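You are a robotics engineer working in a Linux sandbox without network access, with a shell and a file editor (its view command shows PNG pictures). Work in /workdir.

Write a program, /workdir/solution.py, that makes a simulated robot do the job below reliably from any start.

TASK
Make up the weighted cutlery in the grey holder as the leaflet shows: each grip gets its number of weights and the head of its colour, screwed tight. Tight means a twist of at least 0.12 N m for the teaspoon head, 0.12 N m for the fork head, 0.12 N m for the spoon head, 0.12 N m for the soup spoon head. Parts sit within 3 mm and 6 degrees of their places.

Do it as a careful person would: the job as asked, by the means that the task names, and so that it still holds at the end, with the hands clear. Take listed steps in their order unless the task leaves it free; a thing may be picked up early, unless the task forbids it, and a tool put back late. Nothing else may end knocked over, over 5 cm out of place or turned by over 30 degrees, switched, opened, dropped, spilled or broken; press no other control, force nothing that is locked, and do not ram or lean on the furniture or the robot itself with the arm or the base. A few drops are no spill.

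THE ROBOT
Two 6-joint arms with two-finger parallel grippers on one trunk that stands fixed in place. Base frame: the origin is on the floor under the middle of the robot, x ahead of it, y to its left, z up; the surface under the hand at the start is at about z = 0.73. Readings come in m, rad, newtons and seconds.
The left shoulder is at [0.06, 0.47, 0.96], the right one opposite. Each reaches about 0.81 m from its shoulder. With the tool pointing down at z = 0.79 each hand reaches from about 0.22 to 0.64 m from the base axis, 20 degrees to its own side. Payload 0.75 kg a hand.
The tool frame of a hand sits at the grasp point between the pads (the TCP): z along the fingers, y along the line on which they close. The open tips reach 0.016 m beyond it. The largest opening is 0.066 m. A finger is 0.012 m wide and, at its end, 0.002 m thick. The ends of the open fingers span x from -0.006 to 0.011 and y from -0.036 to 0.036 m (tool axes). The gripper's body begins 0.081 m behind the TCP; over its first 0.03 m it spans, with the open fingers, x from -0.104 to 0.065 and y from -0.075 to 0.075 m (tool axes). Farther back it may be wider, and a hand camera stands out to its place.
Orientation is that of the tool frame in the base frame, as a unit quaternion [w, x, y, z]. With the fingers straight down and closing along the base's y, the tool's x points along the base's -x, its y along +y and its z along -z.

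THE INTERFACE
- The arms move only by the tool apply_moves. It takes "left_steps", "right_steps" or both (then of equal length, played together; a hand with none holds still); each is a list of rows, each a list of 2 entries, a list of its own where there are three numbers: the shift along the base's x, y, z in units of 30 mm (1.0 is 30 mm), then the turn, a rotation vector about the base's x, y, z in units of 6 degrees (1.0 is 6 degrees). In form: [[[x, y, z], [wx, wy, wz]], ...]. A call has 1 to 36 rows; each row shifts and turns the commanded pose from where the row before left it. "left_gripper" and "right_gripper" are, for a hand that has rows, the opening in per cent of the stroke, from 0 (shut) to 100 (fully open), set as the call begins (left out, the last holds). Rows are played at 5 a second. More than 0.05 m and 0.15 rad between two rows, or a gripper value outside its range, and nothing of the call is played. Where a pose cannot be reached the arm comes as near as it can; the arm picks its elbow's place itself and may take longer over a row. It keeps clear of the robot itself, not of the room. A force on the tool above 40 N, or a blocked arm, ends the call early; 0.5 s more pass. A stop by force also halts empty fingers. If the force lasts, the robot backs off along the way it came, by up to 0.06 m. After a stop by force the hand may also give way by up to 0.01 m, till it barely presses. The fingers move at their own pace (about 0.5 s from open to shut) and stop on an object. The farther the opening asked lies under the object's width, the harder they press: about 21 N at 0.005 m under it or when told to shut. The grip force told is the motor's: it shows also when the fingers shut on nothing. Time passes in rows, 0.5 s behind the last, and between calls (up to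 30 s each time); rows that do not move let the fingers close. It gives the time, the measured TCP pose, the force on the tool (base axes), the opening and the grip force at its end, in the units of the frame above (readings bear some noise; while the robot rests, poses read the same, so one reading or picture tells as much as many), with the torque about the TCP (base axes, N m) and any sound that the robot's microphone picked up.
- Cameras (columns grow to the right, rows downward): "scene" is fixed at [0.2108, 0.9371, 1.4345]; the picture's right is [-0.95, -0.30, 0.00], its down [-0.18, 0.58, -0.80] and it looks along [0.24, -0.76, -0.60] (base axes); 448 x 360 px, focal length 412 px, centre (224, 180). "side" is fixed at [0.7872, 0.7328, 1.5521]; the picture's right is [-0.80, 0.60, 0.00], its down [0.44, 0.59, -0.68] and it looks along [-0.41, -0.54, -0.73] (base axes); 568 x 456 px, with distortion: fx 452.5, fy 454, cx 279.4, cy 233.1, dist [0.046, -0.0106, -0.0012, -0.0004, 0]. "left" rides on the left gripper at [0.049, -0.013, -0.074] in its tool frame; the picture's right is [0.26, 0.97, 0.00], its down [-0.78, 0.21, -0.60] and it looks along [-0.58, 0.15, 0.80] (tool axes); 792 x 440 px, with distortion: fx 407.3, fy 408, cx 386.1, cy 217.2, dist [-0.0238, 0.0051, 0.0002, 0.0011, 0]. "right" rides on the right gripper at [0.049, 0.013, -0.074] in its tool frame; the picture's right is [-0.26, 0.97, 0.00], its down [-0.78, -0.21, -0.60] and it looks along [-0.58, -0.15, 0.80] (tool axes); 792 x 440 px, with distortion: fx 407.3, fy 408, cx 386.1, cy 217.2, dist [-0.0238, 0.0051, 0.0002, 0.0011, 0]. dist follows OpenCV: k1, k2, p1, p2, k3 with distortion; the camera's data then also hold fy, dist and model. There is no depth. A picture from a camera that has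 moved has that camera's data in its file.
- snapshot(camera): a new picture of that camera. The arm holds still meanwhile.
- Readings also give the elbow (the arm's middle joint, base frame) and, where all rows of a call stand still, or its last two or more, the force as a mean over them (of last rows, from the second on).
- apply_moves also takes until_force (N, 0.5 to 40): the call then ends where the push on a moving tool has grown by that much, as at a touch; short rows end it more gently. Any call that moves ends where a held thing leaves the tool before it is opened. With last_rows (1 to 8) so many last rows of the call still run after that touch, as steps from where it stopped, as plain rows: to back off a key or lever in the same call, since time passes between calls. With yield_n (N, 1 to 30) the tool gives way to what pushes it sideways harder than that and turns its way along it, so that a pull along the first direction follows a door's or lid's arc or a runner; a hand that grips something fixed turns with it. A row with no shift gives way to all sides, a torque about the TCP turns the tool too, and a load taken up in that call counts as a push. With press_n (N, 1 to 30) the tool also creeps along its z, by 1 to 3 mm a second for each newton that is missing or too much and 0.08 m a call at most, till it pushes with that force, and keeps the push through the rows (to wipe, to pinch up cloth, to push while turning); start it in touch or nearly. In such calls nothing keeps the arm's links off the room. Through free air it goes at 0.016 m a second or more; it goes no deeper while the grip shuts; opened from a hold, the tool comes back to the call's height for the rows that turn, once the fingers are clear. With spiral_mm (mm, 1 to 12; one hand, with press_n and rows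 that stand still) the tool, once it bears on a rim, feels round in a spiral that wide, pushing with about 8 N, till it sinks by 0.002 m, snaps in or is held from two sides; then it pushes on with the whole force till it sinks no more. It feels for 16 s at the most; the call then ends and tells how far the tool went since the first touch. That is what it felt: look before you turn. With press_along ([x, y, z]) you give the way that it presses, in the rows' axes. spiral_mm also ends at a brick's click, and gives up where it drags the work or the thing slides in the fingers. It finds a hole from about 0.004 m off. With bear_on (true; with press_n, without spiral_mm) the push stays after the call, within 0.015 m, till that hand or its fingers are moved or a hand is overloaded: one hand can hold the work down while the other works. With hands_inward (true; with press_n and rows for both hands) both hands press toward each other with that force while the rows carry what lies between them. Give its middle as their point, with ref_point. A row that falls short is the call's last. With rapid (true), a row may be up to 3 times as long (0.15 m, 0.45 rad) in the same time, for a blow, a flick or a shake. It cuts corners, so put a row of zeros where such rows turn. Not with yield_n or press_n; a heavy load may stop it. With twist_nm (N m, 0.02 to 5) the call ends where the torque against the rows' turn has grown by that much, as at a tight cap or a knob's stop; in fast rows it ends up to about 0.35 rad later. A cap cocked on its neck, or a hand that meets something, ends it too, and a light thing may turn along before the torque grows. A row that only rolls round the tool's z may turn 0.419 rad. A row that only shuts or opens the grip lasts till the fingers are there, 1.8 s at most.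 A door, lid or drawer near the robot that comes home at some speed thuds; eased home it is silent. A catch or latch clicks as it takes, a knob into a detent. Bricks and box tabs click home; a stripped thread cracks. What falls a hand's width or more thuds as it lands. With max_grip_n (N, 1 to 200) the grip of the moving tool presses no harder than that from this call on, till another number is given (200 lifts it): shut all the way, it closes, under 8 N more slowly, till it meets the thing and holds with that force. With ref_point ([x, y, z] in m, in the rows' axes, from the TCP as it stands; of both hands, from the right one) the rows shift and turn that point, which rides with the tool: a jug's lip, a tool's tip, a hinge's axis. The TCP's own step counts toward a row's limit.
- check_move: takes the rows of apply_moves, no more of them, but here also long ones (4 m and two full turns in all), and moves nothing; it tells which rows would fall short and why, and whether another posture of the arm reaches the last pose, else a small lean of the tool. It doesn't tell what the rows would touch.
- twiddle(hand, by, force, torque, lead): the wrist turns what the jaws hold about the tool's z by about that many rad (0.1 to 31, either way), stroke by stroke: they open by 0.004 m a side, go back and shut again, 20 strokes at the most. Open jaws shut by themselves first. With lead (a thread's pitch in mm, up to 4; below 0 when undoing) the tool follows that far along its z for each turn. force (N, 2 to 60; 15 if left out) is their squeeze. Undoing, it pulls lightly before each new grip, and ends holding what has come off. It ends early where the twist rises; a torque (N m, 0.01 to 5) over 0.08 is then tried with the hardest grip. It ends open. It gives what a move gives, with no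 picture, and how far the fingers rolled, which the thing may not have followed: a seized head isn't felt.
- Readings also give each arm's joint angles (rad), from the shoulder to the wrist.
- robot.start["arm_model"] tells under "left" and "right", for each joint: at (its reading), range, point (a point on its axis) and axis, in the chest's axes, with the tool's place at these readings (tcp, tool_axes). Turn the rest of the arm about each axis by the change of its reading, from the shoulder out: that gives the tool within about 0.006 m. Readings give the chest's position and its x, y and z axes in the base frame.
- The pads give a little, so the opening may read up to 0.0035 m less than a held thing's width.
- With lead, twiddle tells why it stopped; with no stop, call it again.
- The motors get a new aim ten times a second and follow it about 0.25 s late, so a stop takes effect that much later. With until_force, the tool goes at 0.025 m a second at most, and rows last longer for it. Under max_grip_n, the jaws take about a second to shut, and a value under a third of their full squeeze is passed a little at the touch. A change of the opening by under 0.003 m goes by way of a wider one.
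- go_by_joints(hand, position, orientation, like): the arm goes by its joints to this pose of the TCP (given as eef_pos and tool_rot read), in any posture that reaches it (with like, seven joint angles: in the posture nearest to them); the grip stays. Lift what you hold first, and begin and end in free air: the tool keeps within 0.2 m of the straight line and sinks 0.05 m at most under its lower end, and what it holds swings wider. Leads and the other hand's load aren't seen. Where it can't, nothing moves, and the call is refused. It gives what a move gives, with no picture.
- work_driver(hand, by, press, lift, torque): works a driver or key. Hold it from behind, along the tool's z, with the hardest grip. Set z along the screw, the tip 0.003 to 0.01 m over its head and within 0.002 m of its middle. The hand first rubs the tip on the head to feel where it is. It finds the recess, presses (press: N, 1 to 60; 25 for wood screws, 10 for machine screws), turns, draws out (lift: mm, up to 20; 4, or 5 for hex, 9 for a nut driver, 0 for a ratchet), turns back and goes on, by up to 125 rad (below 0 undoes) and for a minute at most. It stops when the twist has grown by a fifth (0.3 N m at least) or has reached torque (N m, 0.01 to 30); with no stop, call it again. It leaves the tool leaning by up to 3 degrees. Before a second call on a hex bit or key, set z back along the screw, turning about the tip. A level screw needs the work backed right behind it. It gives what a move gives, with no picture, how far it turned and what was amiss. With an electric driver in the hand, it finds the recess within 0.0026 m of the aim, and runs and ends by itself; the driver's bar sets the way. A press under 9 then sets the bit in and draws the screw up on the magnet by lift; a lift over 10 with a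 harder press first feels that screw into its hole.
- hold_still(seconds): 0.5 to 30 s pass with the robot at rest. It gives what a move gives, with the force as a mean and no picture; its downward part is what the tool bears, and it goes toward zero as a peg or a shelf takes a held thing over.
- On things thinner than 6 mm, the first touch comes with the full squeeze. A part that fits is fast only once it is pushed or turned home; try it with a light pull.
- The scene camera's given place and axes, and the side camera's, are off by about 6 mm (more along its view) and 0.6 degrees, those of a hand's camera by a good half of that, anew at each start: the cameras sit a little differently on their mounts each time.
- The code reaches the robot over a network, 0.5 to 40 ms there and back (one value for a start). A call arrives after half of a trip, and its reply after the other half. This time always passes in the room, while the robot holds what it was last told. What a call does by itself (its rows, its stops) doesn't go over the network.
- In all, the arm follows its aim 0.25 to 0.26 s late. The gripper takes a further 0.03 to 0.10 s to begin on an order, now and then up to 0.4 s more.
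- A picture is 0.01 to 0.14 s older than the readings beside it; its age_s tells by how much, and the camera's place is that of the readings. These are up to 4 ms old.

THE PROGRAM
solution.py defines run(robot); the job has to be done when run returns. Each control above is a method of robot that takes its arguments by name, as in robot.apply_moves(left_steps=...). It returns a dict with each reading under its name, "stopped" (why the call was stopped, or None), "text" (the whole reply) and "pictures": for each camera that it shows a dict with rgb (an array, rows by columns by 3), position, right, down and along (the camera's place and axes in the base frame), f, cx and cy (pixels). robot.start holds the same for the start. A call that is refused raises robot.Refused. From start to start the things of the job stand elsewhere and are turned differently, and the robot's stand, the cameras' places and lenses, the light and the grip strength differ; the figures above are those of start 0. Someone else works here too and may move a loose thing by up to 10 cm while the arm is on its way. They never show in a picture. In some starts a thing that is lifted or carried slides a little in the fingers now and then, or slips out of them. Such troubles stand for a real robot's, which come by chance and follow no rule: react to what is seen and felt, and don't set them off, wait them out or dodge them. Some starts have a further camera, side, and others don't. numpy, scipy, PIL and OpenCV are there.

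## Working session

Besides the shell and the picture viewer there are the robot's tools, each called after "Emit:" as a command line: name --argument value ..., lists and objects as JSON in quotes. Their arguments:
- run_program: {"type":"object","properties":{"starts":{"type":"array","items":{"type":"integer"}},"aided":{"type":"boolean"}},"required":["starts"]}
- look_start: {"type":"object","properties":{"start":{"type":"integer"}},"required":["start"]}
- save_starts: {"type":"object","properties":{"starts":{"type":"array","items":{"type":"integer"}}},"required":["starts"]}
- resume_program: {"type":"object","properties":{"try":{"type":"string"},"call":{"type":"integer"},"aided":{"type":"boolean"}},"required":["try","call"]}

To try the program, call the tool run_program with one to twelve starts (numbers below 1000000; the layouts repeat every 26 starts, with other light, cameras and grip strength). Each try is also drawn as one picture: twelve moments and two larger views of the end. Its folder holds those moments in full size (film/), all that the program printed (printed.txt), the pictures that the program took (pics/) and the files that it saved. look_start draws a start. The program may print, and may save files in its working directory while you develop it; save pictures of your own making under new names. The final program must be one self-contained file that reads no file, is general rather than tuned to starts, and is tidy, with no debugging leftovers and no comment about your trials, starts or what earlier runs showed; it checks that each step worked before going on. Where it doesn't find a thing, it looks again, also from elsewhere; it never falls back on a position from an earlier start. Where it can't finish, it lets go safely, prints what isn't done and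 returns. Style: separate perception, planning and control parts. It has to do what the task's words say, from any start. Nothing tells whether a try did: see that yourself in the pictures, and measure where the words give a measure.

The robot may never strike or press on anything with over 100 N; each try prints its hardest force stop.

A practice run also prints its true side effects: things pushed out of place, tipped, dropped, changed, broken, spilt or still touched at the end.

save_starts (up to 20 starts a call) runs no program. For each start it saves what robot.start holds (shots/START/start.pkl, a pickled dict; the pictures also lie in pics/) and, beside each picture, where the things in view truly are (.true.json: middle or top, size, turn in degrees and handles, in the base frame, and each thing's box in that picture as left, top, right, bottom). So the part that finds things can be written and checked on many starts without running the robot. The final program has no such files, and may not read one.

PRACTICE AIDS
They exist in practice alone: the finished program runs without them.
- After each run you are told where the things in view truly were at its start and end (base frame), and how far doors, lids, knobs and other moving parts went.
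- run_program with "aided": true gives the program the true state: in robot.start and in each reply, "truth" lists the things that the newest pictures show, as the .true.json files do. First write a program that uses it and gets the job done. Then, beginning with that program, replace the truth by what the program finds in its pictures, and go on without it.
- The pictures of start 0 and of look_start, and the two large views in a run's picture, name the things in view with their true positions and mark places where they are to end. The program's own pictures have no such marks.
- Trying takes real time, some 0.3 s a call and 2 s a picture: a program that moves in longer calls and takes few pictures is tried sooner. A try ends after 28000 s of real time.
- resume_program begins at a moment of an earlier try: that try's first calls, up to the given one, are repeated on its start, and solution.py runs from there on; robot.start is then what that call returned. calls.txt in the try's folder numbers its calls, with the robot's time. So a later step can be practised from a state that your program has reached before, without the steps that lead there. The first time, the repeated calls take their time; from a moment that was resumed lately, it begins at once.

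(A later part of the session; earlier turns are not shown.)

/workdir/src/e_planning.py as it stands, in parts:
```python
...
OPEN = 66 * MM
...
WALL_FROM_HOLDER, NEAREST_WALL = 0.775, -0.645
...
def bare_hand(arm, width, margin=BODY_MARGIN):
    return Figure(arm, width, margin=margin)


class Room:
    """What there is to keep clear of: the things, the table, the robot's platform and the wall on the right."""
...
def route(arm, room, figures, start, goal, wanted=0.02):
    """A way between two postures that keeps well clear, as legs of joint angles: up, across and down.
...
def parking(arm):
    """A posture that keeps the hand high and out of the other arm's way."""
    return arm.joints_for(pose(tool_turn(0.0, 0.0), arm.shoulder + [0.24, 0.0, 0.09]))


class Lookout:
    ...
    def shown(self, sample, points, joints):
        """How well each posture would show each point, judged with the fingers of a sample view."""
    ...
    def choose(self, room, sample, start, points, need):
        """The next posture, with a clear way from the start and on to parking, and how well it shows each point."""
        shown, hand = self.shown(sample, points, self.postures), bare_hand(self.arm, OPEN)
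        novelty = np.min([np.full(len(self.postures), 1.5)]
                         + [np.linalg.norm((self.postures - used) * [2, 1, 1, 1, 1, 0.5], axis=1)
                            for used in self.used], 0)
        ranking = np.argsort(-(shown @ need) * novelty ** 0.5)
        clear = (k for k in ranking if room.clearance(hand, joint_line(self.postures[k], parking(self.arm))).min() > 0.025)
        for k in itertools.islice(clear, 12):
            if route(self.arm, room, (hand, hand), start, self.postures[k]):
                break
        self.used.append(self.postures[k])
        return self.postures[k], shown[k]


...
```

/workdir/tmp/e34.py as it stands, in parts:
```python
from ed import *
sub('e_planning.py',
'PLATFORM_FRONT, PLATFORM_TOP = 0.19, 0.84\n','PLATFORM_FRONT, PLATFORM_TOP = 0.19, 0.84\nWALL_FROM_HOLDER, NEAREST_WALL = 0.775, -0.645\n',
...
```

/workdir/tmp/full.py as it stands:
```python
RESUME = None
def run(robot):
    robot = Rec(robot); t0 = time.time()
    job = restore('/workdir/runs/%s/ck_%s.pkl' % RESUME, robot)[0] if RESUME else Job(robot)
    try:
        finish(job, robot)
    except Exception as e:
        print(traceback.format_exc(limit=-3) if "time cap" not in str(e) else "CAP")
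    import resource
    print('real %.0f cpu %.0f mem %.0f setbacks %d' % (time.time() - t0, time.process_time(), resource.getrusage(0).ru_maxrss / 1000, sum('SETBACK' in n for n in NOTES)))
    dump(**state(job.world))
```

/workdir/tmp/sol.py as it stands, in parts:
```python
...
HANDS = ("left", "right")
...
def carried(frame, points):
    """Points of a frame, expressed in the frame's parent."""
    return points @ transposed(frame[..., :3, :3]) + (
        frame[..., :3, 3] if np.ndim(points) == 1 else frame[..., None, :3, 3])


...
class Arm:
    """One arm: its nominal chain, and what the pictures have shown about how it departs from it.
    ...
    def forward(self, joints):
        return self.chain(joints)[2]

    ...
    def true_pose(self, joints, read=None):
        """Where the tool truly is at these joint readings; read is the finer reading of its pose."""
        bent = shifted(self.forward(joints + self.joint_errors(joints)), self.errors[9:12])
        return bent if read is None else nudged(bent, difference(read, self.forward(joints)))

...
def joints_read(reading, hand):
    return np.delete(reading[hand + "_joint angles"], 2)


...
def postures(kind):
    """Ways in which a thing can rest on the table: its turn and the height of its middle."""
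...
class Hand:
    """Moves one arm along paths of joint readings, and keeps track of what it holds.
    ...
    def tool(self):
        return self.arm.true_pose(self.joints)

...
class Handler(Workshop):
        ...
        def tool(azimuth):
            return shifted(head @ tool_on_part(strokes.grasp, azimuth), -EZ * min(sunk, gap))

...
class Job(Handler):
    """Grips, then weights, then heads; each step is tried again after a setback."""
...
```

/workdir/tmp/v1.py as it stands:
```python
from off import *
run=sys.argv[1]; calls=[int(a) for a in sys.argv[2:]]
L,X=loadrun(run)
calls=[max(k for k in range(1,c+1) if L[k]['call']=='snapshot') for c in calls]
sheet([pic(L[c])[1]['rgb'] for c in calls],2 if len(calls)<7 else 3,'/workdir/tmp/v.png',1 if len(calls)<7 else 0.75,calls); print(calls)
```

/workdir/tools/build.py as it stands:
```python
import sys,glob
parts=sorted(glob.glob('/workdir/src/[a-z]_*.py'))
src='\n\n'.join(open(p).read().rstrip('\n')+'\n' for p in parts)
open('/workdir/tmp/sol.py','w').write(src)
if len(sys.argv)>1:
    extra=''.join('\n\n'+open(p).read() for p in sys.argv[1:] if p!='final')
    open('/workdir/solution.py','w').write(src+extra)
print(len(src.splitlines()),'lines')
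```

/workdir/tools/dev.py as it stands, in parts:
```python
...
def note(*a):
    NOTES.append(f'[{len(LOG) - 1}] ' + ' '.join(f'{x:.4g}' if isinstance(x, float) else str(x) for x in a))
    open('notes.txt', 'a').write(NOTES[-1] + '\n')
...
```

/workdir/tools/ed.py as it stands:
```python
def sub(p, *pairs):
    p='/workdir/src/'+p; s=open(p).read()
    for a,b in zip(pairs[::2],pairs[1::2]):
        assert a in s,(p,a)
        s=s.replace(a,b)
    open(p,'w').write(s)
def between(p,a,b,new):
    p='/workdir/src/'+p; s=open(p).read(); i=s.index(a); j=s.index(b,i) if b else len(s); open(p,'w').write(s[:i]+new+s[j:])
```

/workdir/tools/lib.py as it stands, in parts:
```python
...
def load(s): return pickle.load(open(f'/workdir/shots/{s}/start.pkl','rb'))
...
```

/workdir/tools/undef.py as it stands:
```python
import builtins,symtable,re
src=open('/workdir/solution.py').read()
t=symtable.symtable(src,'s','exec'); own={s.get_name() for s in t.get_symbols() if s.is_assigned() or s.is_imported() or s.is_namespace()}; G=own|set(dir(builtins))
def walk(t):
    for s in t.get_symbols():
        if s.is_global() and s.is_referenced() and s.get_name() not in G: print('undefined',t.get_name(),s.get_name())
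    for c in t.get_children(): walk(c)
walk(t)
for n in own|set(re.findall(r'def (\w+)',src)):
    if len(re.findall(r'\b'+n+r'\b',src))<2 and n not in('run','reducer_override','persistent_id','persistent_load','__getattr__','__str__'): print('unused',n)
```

```bash
cd /workdir && cat > tmp/e35.py <<'E'
from ed import *
sub('e_planning.py','''        for k in itertools.islice(clear, 12):
            if route(self.arm, room, (hand, hand), start, self.postures[k]):
                break
        self.used.append(self.postures[k])
        return self.postures[k], shown[k]
''','''        best = next((k for k in itertools.islice(clear, 12)
                     if route(self.arm, room, (hand, hand), start, self.postures[k])), ranking[0])
        self.used.append(self.postures[best])
        return self.postures[best], shown[best]
''')
E
./py tmp/e35.py; cat > tmp/w8.py <<'E'
from off import *
room=Room({},NEAREST_WALL)
for s in range(26):
    st=load(s); out=[]
    for h in HANDS:
        a=Arm(h,st); q=joints_read(st,h); hand=bare_hand(a,OPEN)
        legs=route(a,room,(hand,hand),q,parking(a)); c=carried(a.true_pose(q),hand.corners)
        out.append(f'{h} {a.forward(q)[:3,3]} {c[:,1].min():.2f} {c[:,1].max():.2f} {legs is not None}')
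    print(s,*out)
E
./py tmp/w8.py
```

```text
0 left [0.43 0.26 0.99] 0.18 0.33 True right [ 0.33 -0.12  1.  ] -0.20 -0.04 True
1 left [0.27 0.11 1.06] 0.03 0.18 True right [ 0.39 -0.22  0.98] -0.30 -0.15 True
2 left [0.34 0.11 1.01] 0.03 0.18 True right [ 0.35 -0.23  1.04] -0.31 -0.15 True
3 left [0.27 0.11 1.08] 0.03 0.18 True right [ 0.33 -0.13  1.04] -0.21 -0.05 True
4 left [0.35 0.22 1.06] 0.14 0.30 True right [ 0.33 -0.13  1.  ] -0.20 -0.05 True
5 left [0.26 0.13 1.08] 0.05 0.20 True right [ 0.31 -0.17  1.05] -0.25 -0.09 True
6 left [0.32 0.14 1.02] 0.06 0.21 True right [ 0.27 -0.63  1.04] -0.71 -0.56 True
7 left [0.29 0.02 1.04] -0.06 0.10 True right [ 0.37 -0.25  1.03] -0.32 -0.17 True
8 left [0.36 0.2  0.99] 0.12 0.28 True right [ 0.27 -0.09  1.06] -0.16 -0.01 True
9 left [0.42 0.22 0.98] 0.14 0.30 True right [ 0.34 -0.1   0.98] -0.17 -0.02 True
10 left [0.36 0.22 0.99] 0.14 0.30 True right [ 0.28 -0.05  1.07] -0.13 0.03 True
11 left [0.33 0.12 1.  ] 0.04 0.19 True right [ 0.37 -0.18  0.98] -0.26 -0.11 True
12 left [0.37 0.19 1.01] 0.12 0.27 True right [ 0.34 -0.1   1.  ] -0.18 -0.03 True
13 left [0.36 0.21 0.98] 0.13 0.28 True right [ 0.32 -0.14  1.04] -0.22 -0.06 True
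14 left [0.33 0.12 1.05] 0.05 0.20 True right [ 0.38 -0.16  0.98] -0.24 -0.08 True
15 left [0.33 0.12 0.99] 0.04 0.19 True right [ 0.32 -0.15  1.02] -0.22 -0.07 True
16 left [0.28 0.08 1.06] 0.01 0.16 True right [ 0.43 -0.26  1.02] -0.34 -0.18 True
17 left [0.31 0.18 1.08] 0.10 0.25 True right [ 0.33 -0.11  1.  ] -0.19 -0.03 True
18 left [0.33 0.12 0.99] 0.04 0.20 True right [ 0.37 -0.19  0.98] -0.27 -0.12 True
19 left [0.35 0.04 0.99] -0.04 0.12 True right [ 0.31 -0.17  1.06] -0.25 -0.09 True
20 left [0.38 0.27 0.98] 0.19 0.34 True right [ 0.28 -0.07  0.95] -0.15 0.01 True
21 left [0.34 0.07 1.01] -0.00 0.15 True right [ 0.35 -0.23  1.08] -0.31 -0.16 True
22 left [0.44 0.38 1.01] 0.30 0.45 True right [ 0.29 -0.02  1.02] -0.10 0.05 True
23 left [0.37 0.2  1.04] 0.12 0.28 True right [ 0.35 -0.06  1.03] -0.13 0.02 True
24 left [0.27 0.1  1.07] 0.02 0.17 True right [ 0.38 -0.18  0.99] -0.25 -0.10 True
25 left [0.33 0.12 1.04] 0.04 0.20 True right [ 0.44 -0.29  0.98] -0.37 -0.21 True
```

```bash
cd /workdir && cat > tmp/drop.py <<'E'
RNG = np.random.default_rng(int(time.time() * 1000) % 2 ** 31); DROPS = []
_send, _shut = Hand.send, Hand.shut
def shut(self):
    _shut(self); self.countdown = None
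    kind = 'weight' if self.width < 0.02 else 'big'
    if len(DROPS) < 4 and RNG.random() < (0.08 if kind == 'weight' else 0.25): self.countdown = int(RNG.choice([0, 0, 1, 2, 2]))
def send(self, poses, opening=None, **options):
    if getattr(self, 'countdown', None) is not None and self.load and len(poses) > 3:
        self.countdown -= 1
        if self.countdown < 0:
            self.countdown = None; k = int(RNG.integers(2, len(poses) - 1)); DROPS.append(1)
            _send(self, poses[:k]); note('DROP', self.load, self.tool[:3, 3])
            _send(self, np.r_[poses[k:k + 1], poses[[k] * 2]], self.width + 0.01); _send(self, np.array([self.command] * 3), 0.0)
            return False
    return _send(self, poses, opening, **options)
Hand.send, Hand.shut = send, shut
Job.screw = lambda *a: True
E
python3 tools/build.py tools/dev.py tmp/drop.py tmp/full.py && python3 tools/undef.py
```

```text
2342 lines
unused aligning
unused os
unused copy
```

Emit:
run_program --starts '[15,16,17,18,19,21,22,24,25]' --aided true

```text
start 15: the program ran to its end; ended at 934 s after 520 calls; force stops 0; side effects: none; picture: runs/025_start15/film.png
truly, at the start (base frame, m): cutlery grip middle [0.499, 0.295, 0.784], turned -31.0 degrees; grip weight middle [0.751, -0.274, 0.74], turned -32.0 degrees; cutlery grip middle [0.592, -0.014, 0.784], turned -29.0 degrees; grip weight middle [0.539, -0.009, 0.74], turned 172.0 degrees; grip weight middle [0.602, -0.107, 0.74], turned -156.0 degrees; cutlery grip middle [0.653, 0.407, 0.784], turned 38.0 degrees; grip weight middle [0.504, 0.147, 0.74], turned -164.0 degrees; grip weight middle [0.53, -0.409, 0.74], turned 160.0 degrees; grip weight middle [0.631, 0.356, 0.74], turned 68.0 degrees;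 cutlery grip middle [0.365, 0.116, 0.784], turned 143.0 degrees; grip weight middle [0.393, -0.065, 0.74], turned -47.0 degrees; grip weight middle [0.607, 0.21, 0.74], turned -180.0 degrees; grip weight middle [0.566, -0.515, 0.74], turned -2.0 degrees; grip weight middle [0.381, 0.334, 0.74], turned -19.0 degrees; teaspoon head middle [0.382, -0.117, 0.781], turned 43.0 degrees; fork head middle [0.48, -0.28, 0.799], turned -92.0 degrees
truly, at the end (base frame, m): cutlery grip middle [0.47, 0.074, 0.792], turned 0.0 degrees; cutlery grip middle [0.47, 0.008, 0.792], turned -2.0 degrees; grip weight middle [0.471, -0.058, 0.774], turned -166.0 degrees; grip weight middle [0.47, -0.125, 0.814], turned -159.0 degrees; cutlery grip middle [0.47, -0.058, 0.792], turned -91.0 degrees; grip weight middle [0.471, -0.058, 0.754], turned -143.0 degrees; grip weight middle [0.469, -0.125, 0.774], turned 171.0 degrees; cutlery grip middle [0.47, -0.124, 0.792], turned 177.0 degrees; grip weight middle [0.469, -0.058, 0.794], turned -60.0 degrees; grip weight middle [0.471, 0.008, 0.774], turned 144.0 degrees; grip weight middle [0.47, -0.125, 0.794], turned 46.0 degrees; grip weight middle [0.47, 0.008, 0.754], turned -140.0 degrees; teaspoon head middle [0.47, 0.074, 0.889], turned 15.0 degrees; fork head middle [0.47, 0.008, 0.899], turned 149.0 degrees; spoon head middle [0.47, -0.058, 0.898], turned -92.0 degrees; soup spoon head middle [0.47, -0.124, 0.894], turned 180.0 degrees
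Done.
real 1238 cpu 98 mem 224 setbacks 1

start 16: the program ran to its end; ended at 1650 s after 1011 calls; force stops 0; side effects: none; picture: runs/025_start16/film.png
truly, at the start (base frame, m): cutlery grip middle [0.363, 0.275, 0.784], turned 113.0 degrees; grip weight middle [0.494, -0.377, 0.74], turned -4.0 degrees; cutlery grip middle [0.587, 0.351, 0.784], turned 51.0 degrees; grip weight middle [0.453, 0.383, 0.74], turned 22.0 degrees; grip weight middle [0.666, -0.361, 0.74], turned -70.0 degrees; cutlery grip middle [0.574, 0.106, 0.784], turned 42.0 degrees; grip weight middle [0.369, 0.008, 0.74], turned -56.0 degrees; grip weight middle [0.268, -0.348, 0.74], turned -155.0 degrees; grip weight middle [0.38, 0.057, 0.74], turned -37.0 degrees; cutlery grip middle [0.523, 0.388, 0.784], turned -149.0 degrees; grip weight middle [0.565, 0.045, 0.74], turned 45.0 degrees; grip weight middle [0.268, 0.34, 0.74], turned 98.0 degrees; grip weight middle [0.291, -0.126, 0.74], turned 12.0 degrees; grip weight middle [0.374, 0.335, 0.74], turned 4.0 degrees; teaspoon head middle [0.461, -0.304, 0.781], turned 169.0 degrees; fork head middle [0.563, -0.164, 0.799], turned -92.0 degrees
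truly, at the end (base frame, m): cutlery grip middle [0.47, 0.124, 0.792], turned 90.0 degrees; grip weight middle [0.494, -0.377, 0.74], turned -4.0 degrees; cutlery grip middle [0.47, 0.057, 0.792], turned 0.0 degrees; grip weight middle [0.47, 0.124, 0.754], turned -76.0 degrees; grip weight middle [0.666, -0.361, 0.74], turned -70.0 degrees; cutlery grip middle [0.47, -0.008, 0.792], turned -1.0 degrees; grip weight middle [0.47, -0.008, 0.794], turned -39.0 degrees; grip weight middle [0.268, -0.348, 0.74], turned -155.0 degrees; grip weight middle [0.471, -0.007, 0.774], turned -48.0 degrees; cutlery grip middle [0.47, -0.074, 0.792], turned -90.0 degrees; grip weight middle [0.471, -0.008, 0.754], turned -20.0 degrees; grip weight middle [0.47, 0.058, 0.754], turned 158.0 degrees; grip weight middle [0.312, 0.029, 0.74], turned 163.0 degrees; grip weight middle [0.47, 0.058, 0.774], turned 34.0 degrees; teaspoon head middle [0.461, -0.304, 0.781], turned 169.0 degrees; fork head middle [0.563, -0.164, 0.799], turned -92.0 degrees
Stopped: the brass weight does not go in
Not done: the red grip has 0 of 4 weights; the yellow head is not screwed tight; the green head is not screwed tight; the blue head is not screwed tight; the red head is not screwed tight
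real 2046 cpu 150 mem 218 setbacks 18

start 17: the program ran to its end; ended at 751 s after 363 calls; force stops 0; side effects: none; picture: runs/025_start17/film.png
truly, at the start (base frame, m): cutlery grip middle [0.587, 0.305, 0.784], turned 121.0 degrees; grip weight middle [0.33, 0.196, 0.74], turned 70.0 degrees; cutlery grip middle [0.418, 0.22, 0.784], turned 112.0 degrees; grip weight middle [0.559, 0.069, 0.74], turned -69.0 degrees; grip weight middle [0.293, -0.042, 0.74], turned -17.0 degrees; cutlery grip middle [0.522, -0.035, 0.784], turned 35.0 degrees; grip weight middle [0.564, 0.22, 0.74], turned 121.0 degrees; grip weight middle [0.61, -0.055, 0.74], turned 89.0 degrees; grip weight middle [0.565, 0.373, 0.74], turned -115.0 degrees; cutlery grip middle [0.458, 0.519, 0.784], turned 51.0 degrees; grip weight middle [0.57, 0.001, 0.74], turned 107.0 degrees; grip weight middle [0.578, 0.464, 0.74], turned -141.0 degrees; grip weight middle [0.615, -0.199, 0.74], turned -107.0 degrees; grip weight middle [0.308, 0.269, 0.74], turned -108.0 degrees; teaspoon head middle [0.466, -0.113, 0.781], turned -175.0 degrees; fork head middle [0.55, -0.117, 0.799], turned -90.0 degrees
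truly, at the end (base frame, m): cutlery grip middle [0.47, 0.174, 0.792], turned 90.0 degrees; grip weight middle [0.33, 0.196, 0.74], turned 70.0 degrees; cutlery grip middle [0.308, 0.09, 0.744], turned -98.0 degrees; grip weight middle [0.304, -0.139, 0.74], turned -89.0 degrees; grip weight middle [0.293, -0.042, 0.74], turned -17.0 degrees; cutlery grip middle [0.47, 0.041, 0.792], turned 90.0 degrees; grip weight middle [0.564, 0.22, 0.74], turned 121.0 degrees; grip weight middle [0.61, -0.055, 0.74], turned 89.0 degrees; grip weight middle [0.565, 0.373, 0.74], turned -115.0 degrees; cutlery grip middle [0.469, -0.023, 0.792], turned 180.0 degrees; grip weight middle [0.343, 0.039, 0.74], turned -173.0 degrees; grip weight middle [0.578, 0.464, 0.74], turned -141.0 degrees; grip weight middle [0.615, -0.199, 0.74], turned -107.0 degrees; grip weight middle [0.308, 0.269, 0.74], turned -108.0 degrees; teaspoon head middle [0.466, -0.113, 0.781], turned -175.0 degrees; fork head middle [0.55, -0.117, 0.799], turned -90.0 degrees
Stopped: a grip is not to be found
Not done: the green grip is not seated; the yellow grip has 0 of 1 weights; the green grip has 0 of 2 weights; the blue grip has 0 of 3 weights; the red grip has 0 of 4 weights; the yellow head is not screwed tight; the green head is not screwed tight; the blue head is not screwed tight; the red head is not screwed tight
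real 1029 cpu 118 mem 219 setbacks 10

start 18: the program ran to its end; ended at 1341 s after 733 calls; force stops 1, the hardest at 40 N; side effects: none; picture: runs/025_start18/film.png
truly, at the start (base frame, m): cutlery grip middle [0.558, 0.336, 0.784], turned -22.0 degrees; grip weight middle [0.581, 0.083, 0.74], turned 63.0 degrees; cutlery grip middle [0.523, 0.392, 0.784], turned 83.0 degrees; grip weight middle [0.459, 0.241, 0.74], turned -48.0 degrees; grip weight middle [0.537, -0.243, 0.74], turned 101.0 degrees; cutlery grip middle [0.634, 0.263, 0.784], turned 125.0 degrees; grip weight middle [0.686, 0.361, 0.74], turned 81.0 degrees; grip weight middle [0.507, -0.168, 0.74], turned -57.0 degrees; grip weight middle [0.576, 0.015, 0.74], turned 11.0 degrees; cutlery grip middle [0.367, 0.208, 0.784], turned 138.0 degrees; grip weight middle [0.444, -0.037, 0.74], turned 12.0 degrees; grip weight middle [0.283, 0.353, 0.74], turned 178.0 degrees; grip weight middle [0.338, -0.012, 0.74], turned 138.0 degrees; grip weight middle [0.498, 0.486, 0.74], turned 107.0 degrees; teaspoon head middle [0.451, 0.021, 0.781], turned -153.0 degrees; fork head middle [0.598, -0.133, 0.799], turned -83.0 degrees
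truly, at the end (base frame, m): cutlery grip middle [0.52, 0.174, 0.792], turned 0.0 degrees; grip weight middle [0.52, 0.043, 0.774], turned 66.0 degrees; cutlery grip middle [0.52, 0.108, 0.792], turned 89.0 degrees; grip weight middle [0.521, 0.042, 0.754], turned -27.0 degrees; cutlery grip middle [0.52, 0.042, 0.792], turned -180.0 degrees; grip weight middle [0.52, 0.109, 0.754], turned 122.0 degrees; grip weight middle [0.52, 0.041, 0.794], turned 71.0 degrees; cutlery grip middle [0.52, -0.024, 0.792], turned -90.0 degrees; grip weight middle [0.521, 0.108, 0.774], turned -55.0 degrees; grip weight middle [0.519, -0.025, 0.754], turned -170.0 degrees; grip weight middle [0.52, 0.175, 0.754], turned 107.0 degrees; teaspoon head middle [0.52, 0.174, 0.889], turned 32.0 degrees; fork head middle [0.52, 0.108, 0.899], turned 9.0 degrees; spoon head middle [0.52, 0.042, 0.898], turned 81.0 degrees; soup spoon head middle [0.52, -0.024, 0.894], turned -166.0 degrees
Done.
real 1697 cpu 202 mem 214 setbacks 10

start 19: the program ran to its end; ended at 971 s after 556 calls; force stops 0; side effects: none; picture: runs/025_start19/film.png
truly, at the start (base frame, m): cutlery grip middle [0.566, 0.052, 0.784], turned 30.0 degrees; grip weight middle [0.522, -0.167, 0.74], turned 1.0 degrees; cutlery grip middle [0.329, 0.168, 0.784], turned 54.0 degrees; grip weight middle [0.39, 0.043, 0.74], turned 178.0 degrees; grip weight middle [0.268, -0.34, 0.74], turned -19.0 degrees; cutlery grip middle [0.523, 0.265, 0.784], turned 52.0 degrees; grip weight middle [0.435, 0.316, 0.74], turned 175.0 degrees; grip weight middle [0.341, -0.137, 0.74], turned 66.0 degrees; grip weight middle [0.368, 0.3, 0.74], turned 174.0 degrees; cutlery grip middle [0.356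, -0.047, 0.784], turned -141.0 degrees; grip weight middle [0.623, -0.096, 0.74], turned 13.0 degrees; grip weight middle [0.455, 0.182, 0.74], turned -118.0 degrees; grip weight middle [0.583, -0.181, 0.74], turned -67.0 degrees; grip weight middle [0.471, 0.389, 0.74], turned -115.0 degrees; teaspoon head middle [0.388, -0.113, 0.781], turned -10.0 degrees; fork head middle [0.563, -0.242, 0.799], turned -102.0 degrees
truly, at the end (base frame, m): cutlery grip middle [0.47, 0.074, 0.792], turned 90.0 degrees; grip weight middle [0.469, -0.124, 0.774], turned -56.0 degrees; cutlery grip middle [0.471, 0.008, 0.792], turned 0.0 degrees; grip weight middle [0.47, -0.058, 0.774], turned -148.0 degrees; grip weight middle [0.47, -0.125, 0.814], turned -14.0 degrees; cutlery grip middle [0.47, -0.058, 0.792], turned 90.0 degrees; grip weight middle [0.472, 0.008, 0.754], turned 145.0 degrees; grip weight middle [0.47, 0.008, 0.774], turned -46.0 degrees; cutlery grip middle [0.47, -0.124, 0.792], turned 178.0 degrees; grip weight middle [0.47, -0.057, 0.794], turned 11.0 degrees; grip weight middle [0.47, -0.057, 0.754], turned -33.0 degrees; grip weight middle [0.469, -0.125, 0.794], turned -14.0 degrees; grip weight middle [0.47, 0.074, 0.754], turned -94.0 degrees; teaspoon head middle [0.47, 0.074, 0.889], turned 163.0 degrees; fork head middle [0.471, 0.008, 0.899], turned -20.0 degrees; spoon head middle [0.47, -0.058, 0.898], turned -107.0 degrees
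Done.
real 1331 cpu 100 mem 219 setbacks 5

start 21: the program ran to its end; ended at 800 s after 460 calls; force stops 0; side effects: none; picture: runs/025_start21/film.png
truly, at the start (base frame, m): cutlery grip middle [0.463, 0.246, 0.784], turned -87.0 degrees; grip weight middle [0.386, 0.029, 0.74], turned -119.0 degrees; cutlery grip middle [0.678, 0.495, 0.784], turned -143.0 degrees; grip weight middle [0.54, 0.131, 0.74], turned 42.0 degrees; grip weight middle [0.557, -0.084, 0.74], turned 100.0 degrees; cutlery grip middle [0.593, 0.087, 0.784], turned 1.0 degrees; grip weight middle [0.617, 0.478, 0.74], turned 142.0 degrees; grip weight middle [0.624, -0.117, 0.74], turned 48.0 degrees; grip weight middle [0.372, 0.176, 0.74], turned 147.0 degrees; cutlery grip middle [0.308, 0.218, 0.784], turned -65.0 degrees; grip weight middle [0.536, 0.052, 0.74], turned 124.0 degrees; grip weight middle [0.495, 0.338, 0.74], turned 47.0 degrees; grip weight middle [0.52, -0.408, 0.74], turned 77.0 degrees; grip weight middle [0.638, 0.138, 0.74], turned 78.0 degrees; teaspoon head middle [0.329, -0.176, 0.781], turned -26.0 degrees; fork head middle [0.483, -0.122, 0.799], turned -88.0 degrees
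truly, at the end (base frame, m): cutlery grip middle [0.47, 0.174, 0.792], turned 91.0 degrees; grip weight middle [0.47, 0.043, 0.794], turned -101.0 degrees; cutlery grip middle [0.47, 0.108, 0.792], turned -180.0 degrees; grip weight middle [0.47, 0.042, 0.774], turned -58.0 degrees; grip weight middle [0.557, -0.084, 0.74], turned 100.0 degrees; cutlery grip middle [0.471, 0.043, 0.792], turned 0.0 degrees; grip weight middle [0.47, 0.174, 0.754], turned 109.0 degrees; grip weight middle [0.47, -0.023, 0.774], turned 59.0 degrees; grip weight middle [0.471, 0.107, 0.774], turned 135.0 degrees; cutlery grip middle [0.47, -0.024, 0.792], turned 0.0 degrees; grip weight middle [0.47, -0.023, 0.754], turned 80.0 degrees; grip weight middle [0.47, 0.107, 0.754], turned 67.0 degrees; grip weight middle [0.47, -0.024, 0.794], turned 119.0 degrees; grip weight middle [0.471, 0.043, 0.754], turned 56.0 degrees; teaspoon head middle [0.329, -0.176, 0.781], turned -26.0 degrees; fork head middle [0.483, -0.122, 0.799], turned -88.0 degrees
Stopped: things have shifted by the brass weight
Not done: the red grip has 3 of 4 weights; the yellow head is not screwed tight; the green head is not screwed tight; the blue head is not screwed tight; the red head is not screwed tight
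real 1109 cpu 118 mem 225 setbacks 12

start 22: the program ran to its end; ended at 891 s after 522 calls; force stops 0; side effects: none; picture: runs/025_start22/film.png
truly, at the start (base frame, m): cutlery grip middle [0.288, 0.464, 0.784], turned 11.0 degrees; grip weight middle [0.387, 0.222, 0.74], turned 126.0 degrees; cutlery grip middle [0.347, 0.439, 0.784], turned 170.0 degrees; grip weight middle [0.558, 0.258, 0.74], turned 94.0 degrees; grip weight middle [0.386, 0.013, 0.74], turned -153.0 degrees; cutlery grip middle [0.589, 0.576, 0.784], turned 129.0 degrees; grip weight middle [0.58, 0.139, 0.74], turned 34.0 degrees; grip weight middle [0.394, -0.216, 0.74], turned -42.0 degrees; grip weight middle [0.511, 0.179, 0.74], turned 72.0 degrees; cutlery grip middle [0.501, 0.329, 0.784], turned -103.0 degrees; grip weight middle [0.354, 0.104, 0.74], turned -35.0 degrees; grip weight middle [0.444, 0.498, 0.74], turned -36.0 degrees; grip weight middle [0.533, 0.017, 0.74], turned -93.0 degrees; grip weight middle [0.7, 0.315, 0.74], turned -168.0 degrees; teaspoon head middle [0.662, -0.296, 0.781], turned 0.0 degrees; fork head middle [0.563, -0.115, 0.799], turned -102.0 degrees
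truly, at the end (base frame, m): cutlery grip middle [0.47, 0.174, 0.792], turned -1.0 degrees; cutlery grip middle [0.47, 0.108, 0.792], turned 180.0 degrees; grip weight middle [0.47, 0.107, 0.754], turned 38.0 degrees; grip weight middle [0.471, -0.025, 0.774], turned -146.0 degrees; cutlery grip middle [0.47, 0.042, 0.792], turned 0.0 degrees; grip weight middle [0.47, 0.041, 0.794], turned -13.0 degrees; grip weight middle [0.471, -0.025, 0.814], turned -34.0 degrees; grip weight middle [0.471, 0.042, 0.774], turned -165.0 degrees; cutlery grip middle [0.47, -0.024, 0.792], turned 90.0 degrees; grip weight middle [0.47, -0.023, 0.754], turned -55.0 degrees; grip weight middle [0.471, -0.024, 0.794], turned -131.0 degrees; grip weight middle [0.47, 0.041, 0.754], turned 161.0 degrees; teaspoon head middle [0.47, 0.174, 0.889], turned -11.0 degrees; fork head middle [0.47, 0.108, 0.899], turned -152.0 degrees; spoon head middle [0.47, 0.042, 0.898], turned -88.0 degrees; soup spoon head middle [0.47, -0.024, 0.894], turned -155.0 degrees
Done.
real 1240 cpu 105 mem 215 setbacks 2

start 24: the program ran to its end; ended at 1821 s after 847 calls; force stops 0; side effects: none; picture: runs/025_start24/film.png
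truly, at the start (base frame, m): cutlery grip middle [0.458, 0.411, 0.784], turned -6.0 degrees; grip weight middle [0.527, -0.127, 0.74], turned -167.0 degrees; cutlery grip middle [0.349, 0.299, 0.784], turned 158.0 degrees; grip weight middle [0.457, 0.363, 0.74], turned -82.0 degrees; grip weight middle [0.428, -0.237, 0.74], turned 47.0 degrees; cutlery grip middle [0.413, 0.272, 0.784], turned 142.0 degrees; grip weight middle [0.581, 0.213, 0.74], turned -119.0 degrees; grip weight middle [0.691, -0.268, 0.74], turned -174.0 degrees; grip weight middle [0.35, 0.161, 0.74], turned 44.0 degrees; cutlery grip middle [0.409, 0.175, 0.784], turned -98.0 degrees; grip weight middle [0.394, -0.19, 0.74], turned -2.0 degrees; grip weight middle [0.66, 0.138, 0.74], turned -128.0 degrees; grip weight middle [0.516, -0.3, 0.74], turned 131.0 degrees; grip weight middle [0.511, 0.363, 0.74], turned 139.0 degrees; teaspoon head middle [0.625, 0.058, 0.781], turned -14.0 degrees; fork head middle [0.59, -0.111, 0.799], turned -90.0 degrees
truly, at the end (base frame, m): cutlery grip middle [0.52, 0.176, 0.793], turned 0.0 degrees; grip weight middle [0.527, -0.127, 0.74], turned -167.0 degrees; cutlery grip middle [0.513, 0.143, 0.822], turned 178.0 degrees; grip weight middle [0.457, 0.363, 0.74], turned -82.0 degrees; grip weight middle [0.428, -0.237, 0.74], turned 47.0 degrees; cutlery grip middle [0.52, 0.042, 0.792], turned 90.0 degrees; grip weight middle [0.581, 0.213, 0.74], turned -119.0 degrees; grip weight middle [0.691, -0.268, 0.74], turned -174.0 degrees; grip weight middle [0.35, 0.161, 0.74], turned 44.0 degrees; cutlery grip middle [0.52, -0.024, 0.792], turned 179.0 degrees; grip weight middle [0.394, -0.19, 0.74], turned -2.0 degrees; grip weight middle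 [0.66, 0.138, 0.74], turned -128.0 degrees; grip weight middle [0.516, -0.3, 0.74], turned 131.0 degrees; grip weight middle [0.511, 0.363, 0.74], turned 139.0 degrees; teaspoon head middle [0.35, -0.002, 0.781], turned 0.0 degrees; fork head middle [0.59, -0.111, 0.799], turned -90.0 degrees
Stopped: a grip is not to be found
Not done: the green grip is not seated; the yellow grip has 0 of 1 weights; the green grip has 0 of 2 weights; the blue grip has 0 of 3 weights; the red grip has 0 of 4 weights; the yellow head is not screwed tight; the green head is not screwed tight; the blue head is not screwed tight; the red head is not screwed tight
real 2199 cpu 225 mem 245 setbacks 12

start 25: the program ran to its end; ended at 525 s after 178 calls; force stops 0; side effects: none; picture: runs/025_start25/film.png
truly, at the start (base frame, m): cutlery grip middle [0.709, 0.285, 0.784], turned -96.0 degrees; grip weight middle [0.577, -0.111, 0.74], turned -90.0 degrees; cutlery grip middle [0.409, 0.287, 0.784], turned 91.0 degrees; grip weight middle [0.552, 0.38, 0.74], turned 141.0 degrees; grip weight middle [0.712, -0.376, 0.74], turned -33.0 degrees; cutlery grip middle [0.393, 0.15, 0.784], turned -58.0 degrees; grip weight middle [0.577, 0.431, 0.74], turned 22.0 degrees; grip weight middle [0.269, -0.336, 0.74], turned -11.0 degrees; grip weight middle [0.654, 0.16, 0.74], turned 88.0 degrees; cutlery grip middle [0.444, 0.126, 0.784], turned -179.0 degrees; grip weight middle [0.533, -0.108, 0.74], turned 67.0 degrees; grip weight middle [0.614, 0.136, 0.74], turned -137.0 degrees; grip weight middle [0.383, -0.113, 0.74], turned -169.0 degrees; grip weight middle [0.46, 0.251, 0.74], turned 61.0 degrees; teaspoon head middle [0.383, -0.243, 0.781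], turned 43.0 degrees; fork head middle [0.556, -0.194, 0.799], turned -94.0 degrees
truly, at the end (base frame, m): cutlery grip middle [0.709, 0.285, 0.784], turned -96.0 degrees; grip weight middle [0.577, -0.111, 0.74], turned -90.0 degrees; cutlery grip middle [0.409, 0.287, 0.784], turned 91.0 degrees; grip weight middle [0.552, 0.38, 0.74], turned 141.0 degrees; grip weight middle [0.555, -0.125, 0.738], turned 4.0 degrees; cutlery grip middle [0.393, 0.15, 0.784], turned -58.0 degrees; grip weight middle [0.577, 0.431, 0.74], turned 22.0 degrees; grip weight middle [0.269, -0.336, 0.74], turned -11.0 degrees; grip weight middle [0.654, 0.16, 0.74], turned 88.0 degrees; cutlery grip middle [0.444, 0.126, 0.784], turned -179.0 degrees; grip weight middle [0.598, -0.201, 0.738], turned -91.0 degrees; grip weight middle [0.614, 0.136, 0.74], turned -137.0 degrees; grip weight middle [0.383, -0.113, 0.74], turned -169.0 degrees; grip weight middle [0.46, 0.251, 0.74], turned 61.0 degrees; teaspoon head middle [0.383, -0.243, 0.781], turned 43.0 degrees; fork head middle [0.618, -0.243, 0.754], turned 90.0 degrees
Stopped: the green head is not where it was
Not done: the yellow grip is not seated; the green grip is not seated; the blue grip is not seated; the red grip is not seated; the yellow grip has 0 of 1 weights; the green grip has 0 of 2 weights; the blue grip has 0 of 3 weights; the red grip has 0 of 4 weights; the yellow head is not screwed tight; the green head is not screwed tight; the blue head is not screwed tight; the red head is not screwed tight
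real 775 cpu 200 mem 224 setbacks 8
```

```bash
cd /workdir; for s in 16 17 18 21 24 25 15 19 22; do echo "== $s"; grep "SETBACK\|STOP\|DROP\|RIM" runs/025_start$s/notes.txt | grep -v "torque grew" | cut -c1-110 | awk '{k=$2 $3 $4 $5 $6 $7; if (k==p) n++; else {if(n)print "   x" n; n=0; print}; p=k} END{if(n)print "   x" n}' | head -32; done
```

```text
== 16
[161] STOP stopped in row 4 (left hand): the held thing left the tool; the commanded pose is now the measured 
[162] SETBACK the arm was stopped on its way [0.39 0.4  1.14]
[179] DROP red grip [0.31 0.25 0.96]
[181] SETBACK the arm was stopped on its way [0.32 0.24 0.96]
[205] SETBACK a grip is not to be found None
   x4
[332] RIM 0.1795 20.46 8 [ 3.52  4.03 12.46]
[337] RIM 0.2047 19.96 8 [ 4.53  3.52 11.96]
[344] RIM 0.6287 19.93 8 [ 6.41  3.83 11.93]
[349] RIM 0.5311 19.64 8 [ 7.54  3.68 11.64]
[350] SETBACK the red grip does not go in None
[355] STOP out of reach
[356] SETBACK the hand was stopped [0.35 0.19 0.84]
[410] DROP brass weight [0.46 0.37 0.78]
[412] SETBACK the hand was stopped [0.46 0.37 0.78]
[503] RIM 2.375 4.622 4.937 [ 0.81  1.43 -0.32]
[533] RIM 0.675 4.49 4.415 [ 0.34 -1.3   0.08]
[578] RIM 0.2545 7.39 6 [0.85 0.4  1.39]
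[587] RIM 0.2283 7.696 6 [1.45 2.1  1.7 ]
[592] RIM 0.6832 7.582 6 [-0.78 -0.27  1.58]
[598] RIM 0.692 7.489 6 [ 0.01 -0.52  1.49]
[599] SETBACK the brass weight does not go in None
[631] RIM 0.4004 5.849 4.161 [-0.38  0.52  1.69]
[638] RIM 0.4666 5.632 4.28 [0.89 0.92 1.35]
[648] RIM 2.043 5.467 4.174 [-1.49 -0.93  1.29]
[654] RIM 0.2335 5.752 4.086 [1.42 1.93 1.67]
[655] SETBACK the brass weight does not go in None
[686] RIM 0.7157 7.771 6 [-0.66  1.3   1.77]
[696] RIM 0.6075 7.599 6 [-0.07  0.67  1.6 ]
[703] RIM 0.4821 7.398 6 [-0.16  0.72  1.4 ]
[711] RIM 0.3821 7.688 6 [2.53 3.02 1.69]
[712] SETBACK the brass weight does not go in None
== 17
[123] DROP green grip [0.43 0.22 0.85]
[125] SETBACK the hand was stopped [0.43 0.22 0.85]
[132] STOP stopped in row 4 (left hand): the held thing left the tool; the commanded pose is now the measured 
[133] SETBACK the hand was stopped [0.3  0.13 0.81]
[210] DROP green grip [0.31 0.09 0.9 ]
[212] SETBACK the arm was stopped on its way [0.31 0.09 0.91]
[236] SETBACK a grip is not to be found None
   x6
== 18
[68] STOP stopped in row 6 (left hand): the held thing left the tool; the commanded pose is now the measured o
[69] SETBACK the arm was stopped on its way [0.57 0.02 0.9 ]
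[78] SETBACK the brass weight is not where it was [0.59 0.04 0.74]
[169] DROP yellow grip [0.56 0.34 0.85]
[171] SETBACK the hand was stopped [0.56 0.34 0.85]
[180] STOP stopped in row 3 (left hand): the force on the tool passed its limit at 40 N (the readings are from
[181] SETBACK the hand was stopped [0.31 0.13 0.83]
[518] SETBACK the green head can't be brought to its place as it is held None
[538] DROP green head [0.5  0.1  0.92]
[540] SETBACK the arm was stopped on its way [0.51 0.1  0.93]
[557] STOP stopped in row 7 (left hand): the held thing left the tool; the commanded pose is now the measured 
[558] SETBACK the arm was stopped on its way [0.33 0.12 0.9 ]
[590] SETBACK things have shifted by the yellow head None
[599] DROP yellow head [0.4  0.13 0.89]
[601] SETBACK the arm was stopped on its way [0.4  0.13 0.88]
[662] DROP blue head [ 0.68 -0.41  0.88]
[664] SETBACK the arm was stopped on its way [ 0.68 -0.41  0.9 ]
== 21
[80] DROP yellow grip [0.47 0.2  0.89]
[82] SETBACK the arm was stopped on its way [0.47 0.18 0.89]
[105] DROP yellow grip [0.39 0.21 0.9 ]
[107] SETBACK the arm was stopped on its way [0.4 0.2 0.9]
[168] SETBACK things have shifted by the red grip None
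[175] DROP red grip [0.3  0.22 0.94]
[177] SETBACK the arm was stopped on its way [0.3  0.22 0.96]
[442] SETBACK things have shifted by the brass weight None
   x7
== 24
[42] DROP yellow head [0.62 0.07 0.79]
[44] SETBACK the hand was stopped [0.62 0.07 0.79]
[108] DROP green grip [0.51 0.13 0.98]
[110] SETBACK the arm was stopped on its way [0.52 0.11 0.97]
[188] DROP blue grip [0.42 0.27 0.85]
[190] SETBACK the hand was stopped [0.42 0.27 0.85]
[209] SETBACK the blue grip is not where it was left [ 0.36 -0.12  0.78]
[316] SETBACK a grip is not to be found None
   x7
== 25
[46] DROP brass weight [ 0.52 -0.1   0.89]
[48] SETBACK the arm was stopped on its way [ 0.49 -0.08  0.89]
[82] DROP green head [ 0.55 -0.2   0.82]
[84] SETBACK the arm was stopped on its way [ 0.55 -0.2   0.85]
[116] SETBACK the green head is not where it was [ 0.58 -0.25  0.76]
   x5
== 15
[491] DROP red head [ 0.44 -0.15  0.95]
[493] SETBACK the arm was stopped on its way [ 0.45 -0.15  0.96]
== 19
[119] RIM 0.2011 27.45 8 [ 5.57 -5.43 19.45]
[126] RIM 0.496 27.44 8 [ 4.75 -4.29 19.44]
[404] STOP out of reach
[405] SETBACK the arm was stopped on its way [ 0.38 -0.32  1.05]
[426] SETBACK things have shifted by the blue head None
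[456] SETBACK the green head can't be brought to its place as it is held None
[473] SETBACK things have shifted by the green head None
[502] DROP yellow head [ 0.39 -0.11  0.79]
[504] SETBACK the hand was stopped [ 0.39 -0.11  0.79]
== 22
[434] DROP blue head [ 0.3  -0.12  0.88]
[436] SETBACK the arm was stopped on its way [ 0.3  -0.12  0.9 ]
[468] DROP blue head [0.33 0.01 0.77]
[470] SETBACK the hand was stopped [0.33 0.01 0.77]
```

```bash
cd /workdir && sed -n '/^\[162\]/,/^\[400\]/p' runs/025_start16/notes.txt | grep -v MISSING | cut -c1-150 | head -90; ./py tmp/v1.py 025_start16 168 184 200 330 348 576
```

```text
[162] SETBACK the arm was stopped on its way [0.39 0.4  1.14]
[168] bore red grip 1 0.4264 79.5 80
[168] PLAN red grip [0.34 0.38] left lean 40 [0.35 0.18]
[172] arrive [-0.08  0.18 -0.09  0.58 -1.67  4.15]
[175] pick red grip [ 0.13 -0.09 -0.02 -0.11  2.22 -0.67] width 0.0274
[177] held [-0.2  -0.28  0.24  0.42  0.45  0.03]
[179] DROP red grip [0.31 0.25 0.96]
[181] SETBACK the arm was stopped on its way [0.32 0.24 0.96]
[193] bore red grip 1 0.3108 60 75.5
[205] bore red grip 1 0.3402 65.5 80.5
[205] SETBACK a grip is not to be found None
[211] bore red grip -1 0.2075 62.5 64
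[211] bore red grip 1 0.2594 62.5 76.5
[223] bore red grip 1 0.3382 53.5 68.5
[223] SETBACK a grip is not to be found None
[229] bore red grip 1 0.3025 62 75.5
[241] bore red grip 1 0.335 62 78.5
[241] SETBACK a grip is not to be found None
[247] bore red grip 1 0.3085 66 81
[259] bore red grip 1 0.3379 66.5 83.5
[259] SETBACK a grip is not to be found None
[265] bore red grip 1 0.308 64 77
[277] SETBACK a grip is not to be found None
[283] bore red grip 1 0.3422 59.5 72.5
[289] bore red grip 1 0.2603 65.5 78
[289] PLAN red grip [0.23 0.33] left lean 40 [0.35 0.18]
[292] arrive [-0.27 -0.29  0.19  0.24 -0.99  4.07]
[296] pick red grip [-0.5  -0.38  0.32 -0.29 -1.51  0.01] width 0.0272
[298] held [-0.2  -0.2   0.64  0.08  1.05  0.22]
[302] held [-0.12 -0.24 -0.12  0.39  0.03  0.75]
[303] arrive [-0.09 -0.33 -0.27  1.01  0.36  6.88]
[304] in 2.875 0.7081 0 [-0.71  1.27  0.71] [ 0.33  0.18 -0.16] [-1.9, 1.4, 2.1]
[305] open []
[307] confirm red grip True [ 0.03  0.04 -0.34  0.04 -0.04  0.05]
[307] PLAN red grip [0.35 0.18] right lean 45 direct
[313] arrive [-0.48  0.02  0.31 -1.25  3.36  0.56]
[320] pick red grip [-1.84 -1.17  1.3  -0.89 -0.8  -2.57] width 0.027
[322] held [ 0.72 -0.28 -0.31 -0.05 -1.08  0.09]
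[326] held None
[327] arrive [ 0.09 -1.5   0.54  8.55  2.58 54.87]
[332] RIM 0.1795 20.46 8 [ 3.52  4.03 12.46]
[335] held None
[336] arrive [ 0.04 -0.26  0.42  1.82  3.31 43.4 ]
[337] RIM 0.2047 19.96 8 [ 4.53  3.52 11.96]
[340] held None
[341] arrive [ 0.04 -0.35  0.42  0.32  3.61 43.22]
[344] RIM 0.6287 19.93 8 [ 6.41  3.83 11.93]
[347] held None
[348] arrive [-0.07 -0.13  0.39  1.79  3.65 42.89]
[349] RIM 0.5311 19.64 8 [ 7.54  3.68 11.64]
[350] SETBACK the red grip does not go in None
[354] held [ 0.27 -1.9  -0.39 -0.17 -0.96 -1.6 ]
[355] STOP out of reach
[356] SETBACK the hand was stopped [0.35 0.19 0.84]
[360] held None
[361] arrive [ 0.58 -0.29 -0.04  0.86  2.26 13.65]
[364] in 0.6686 13.05 0 [ 4.54  9.12 13.05] [ 1.87 -1.12  0.16] [2.8, 4.3, 23.7]
[365] open []
[367] confirm red grip True [ 0.04 -0.03  1.1  -2.83 -5.69  0.01]
[375] PLAN red grip [0.35 0.18] right lean 38 direct
[380] arrive [-0.22 -0.   -0.27 -0.9  -0.47  2.94]
[383] pick red grip [ 0.18 -0.68  0.16  1.54  0.84  0.52] width 0.0271
[385] held [-0.87 -0.01  0.21 -0.34  1.06  0.52]
[389] held [ 0.55 -0.56 -0.33  0.53 -0.97  2.04]
[390] arrive [ 0.08  0.1  -0.13  1.46 -0.84 38.08]
[396] in 1.362 0.1684 8 [-0.09 -0.13 -7.83] [-0.28  0.49  0.27] [-2.1, -3.8, 0.7]
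[397] down [-0.09  0.25 -0.08  0.17  0.15  0.49] [0.3, 1.2, 2.3]
[398] open []
[400] confirm red grip True [-0.12 -0.17 -0.61 -0.13 -0.42 -0.46]
[168, 183, 199, 326, 347, 574]
```

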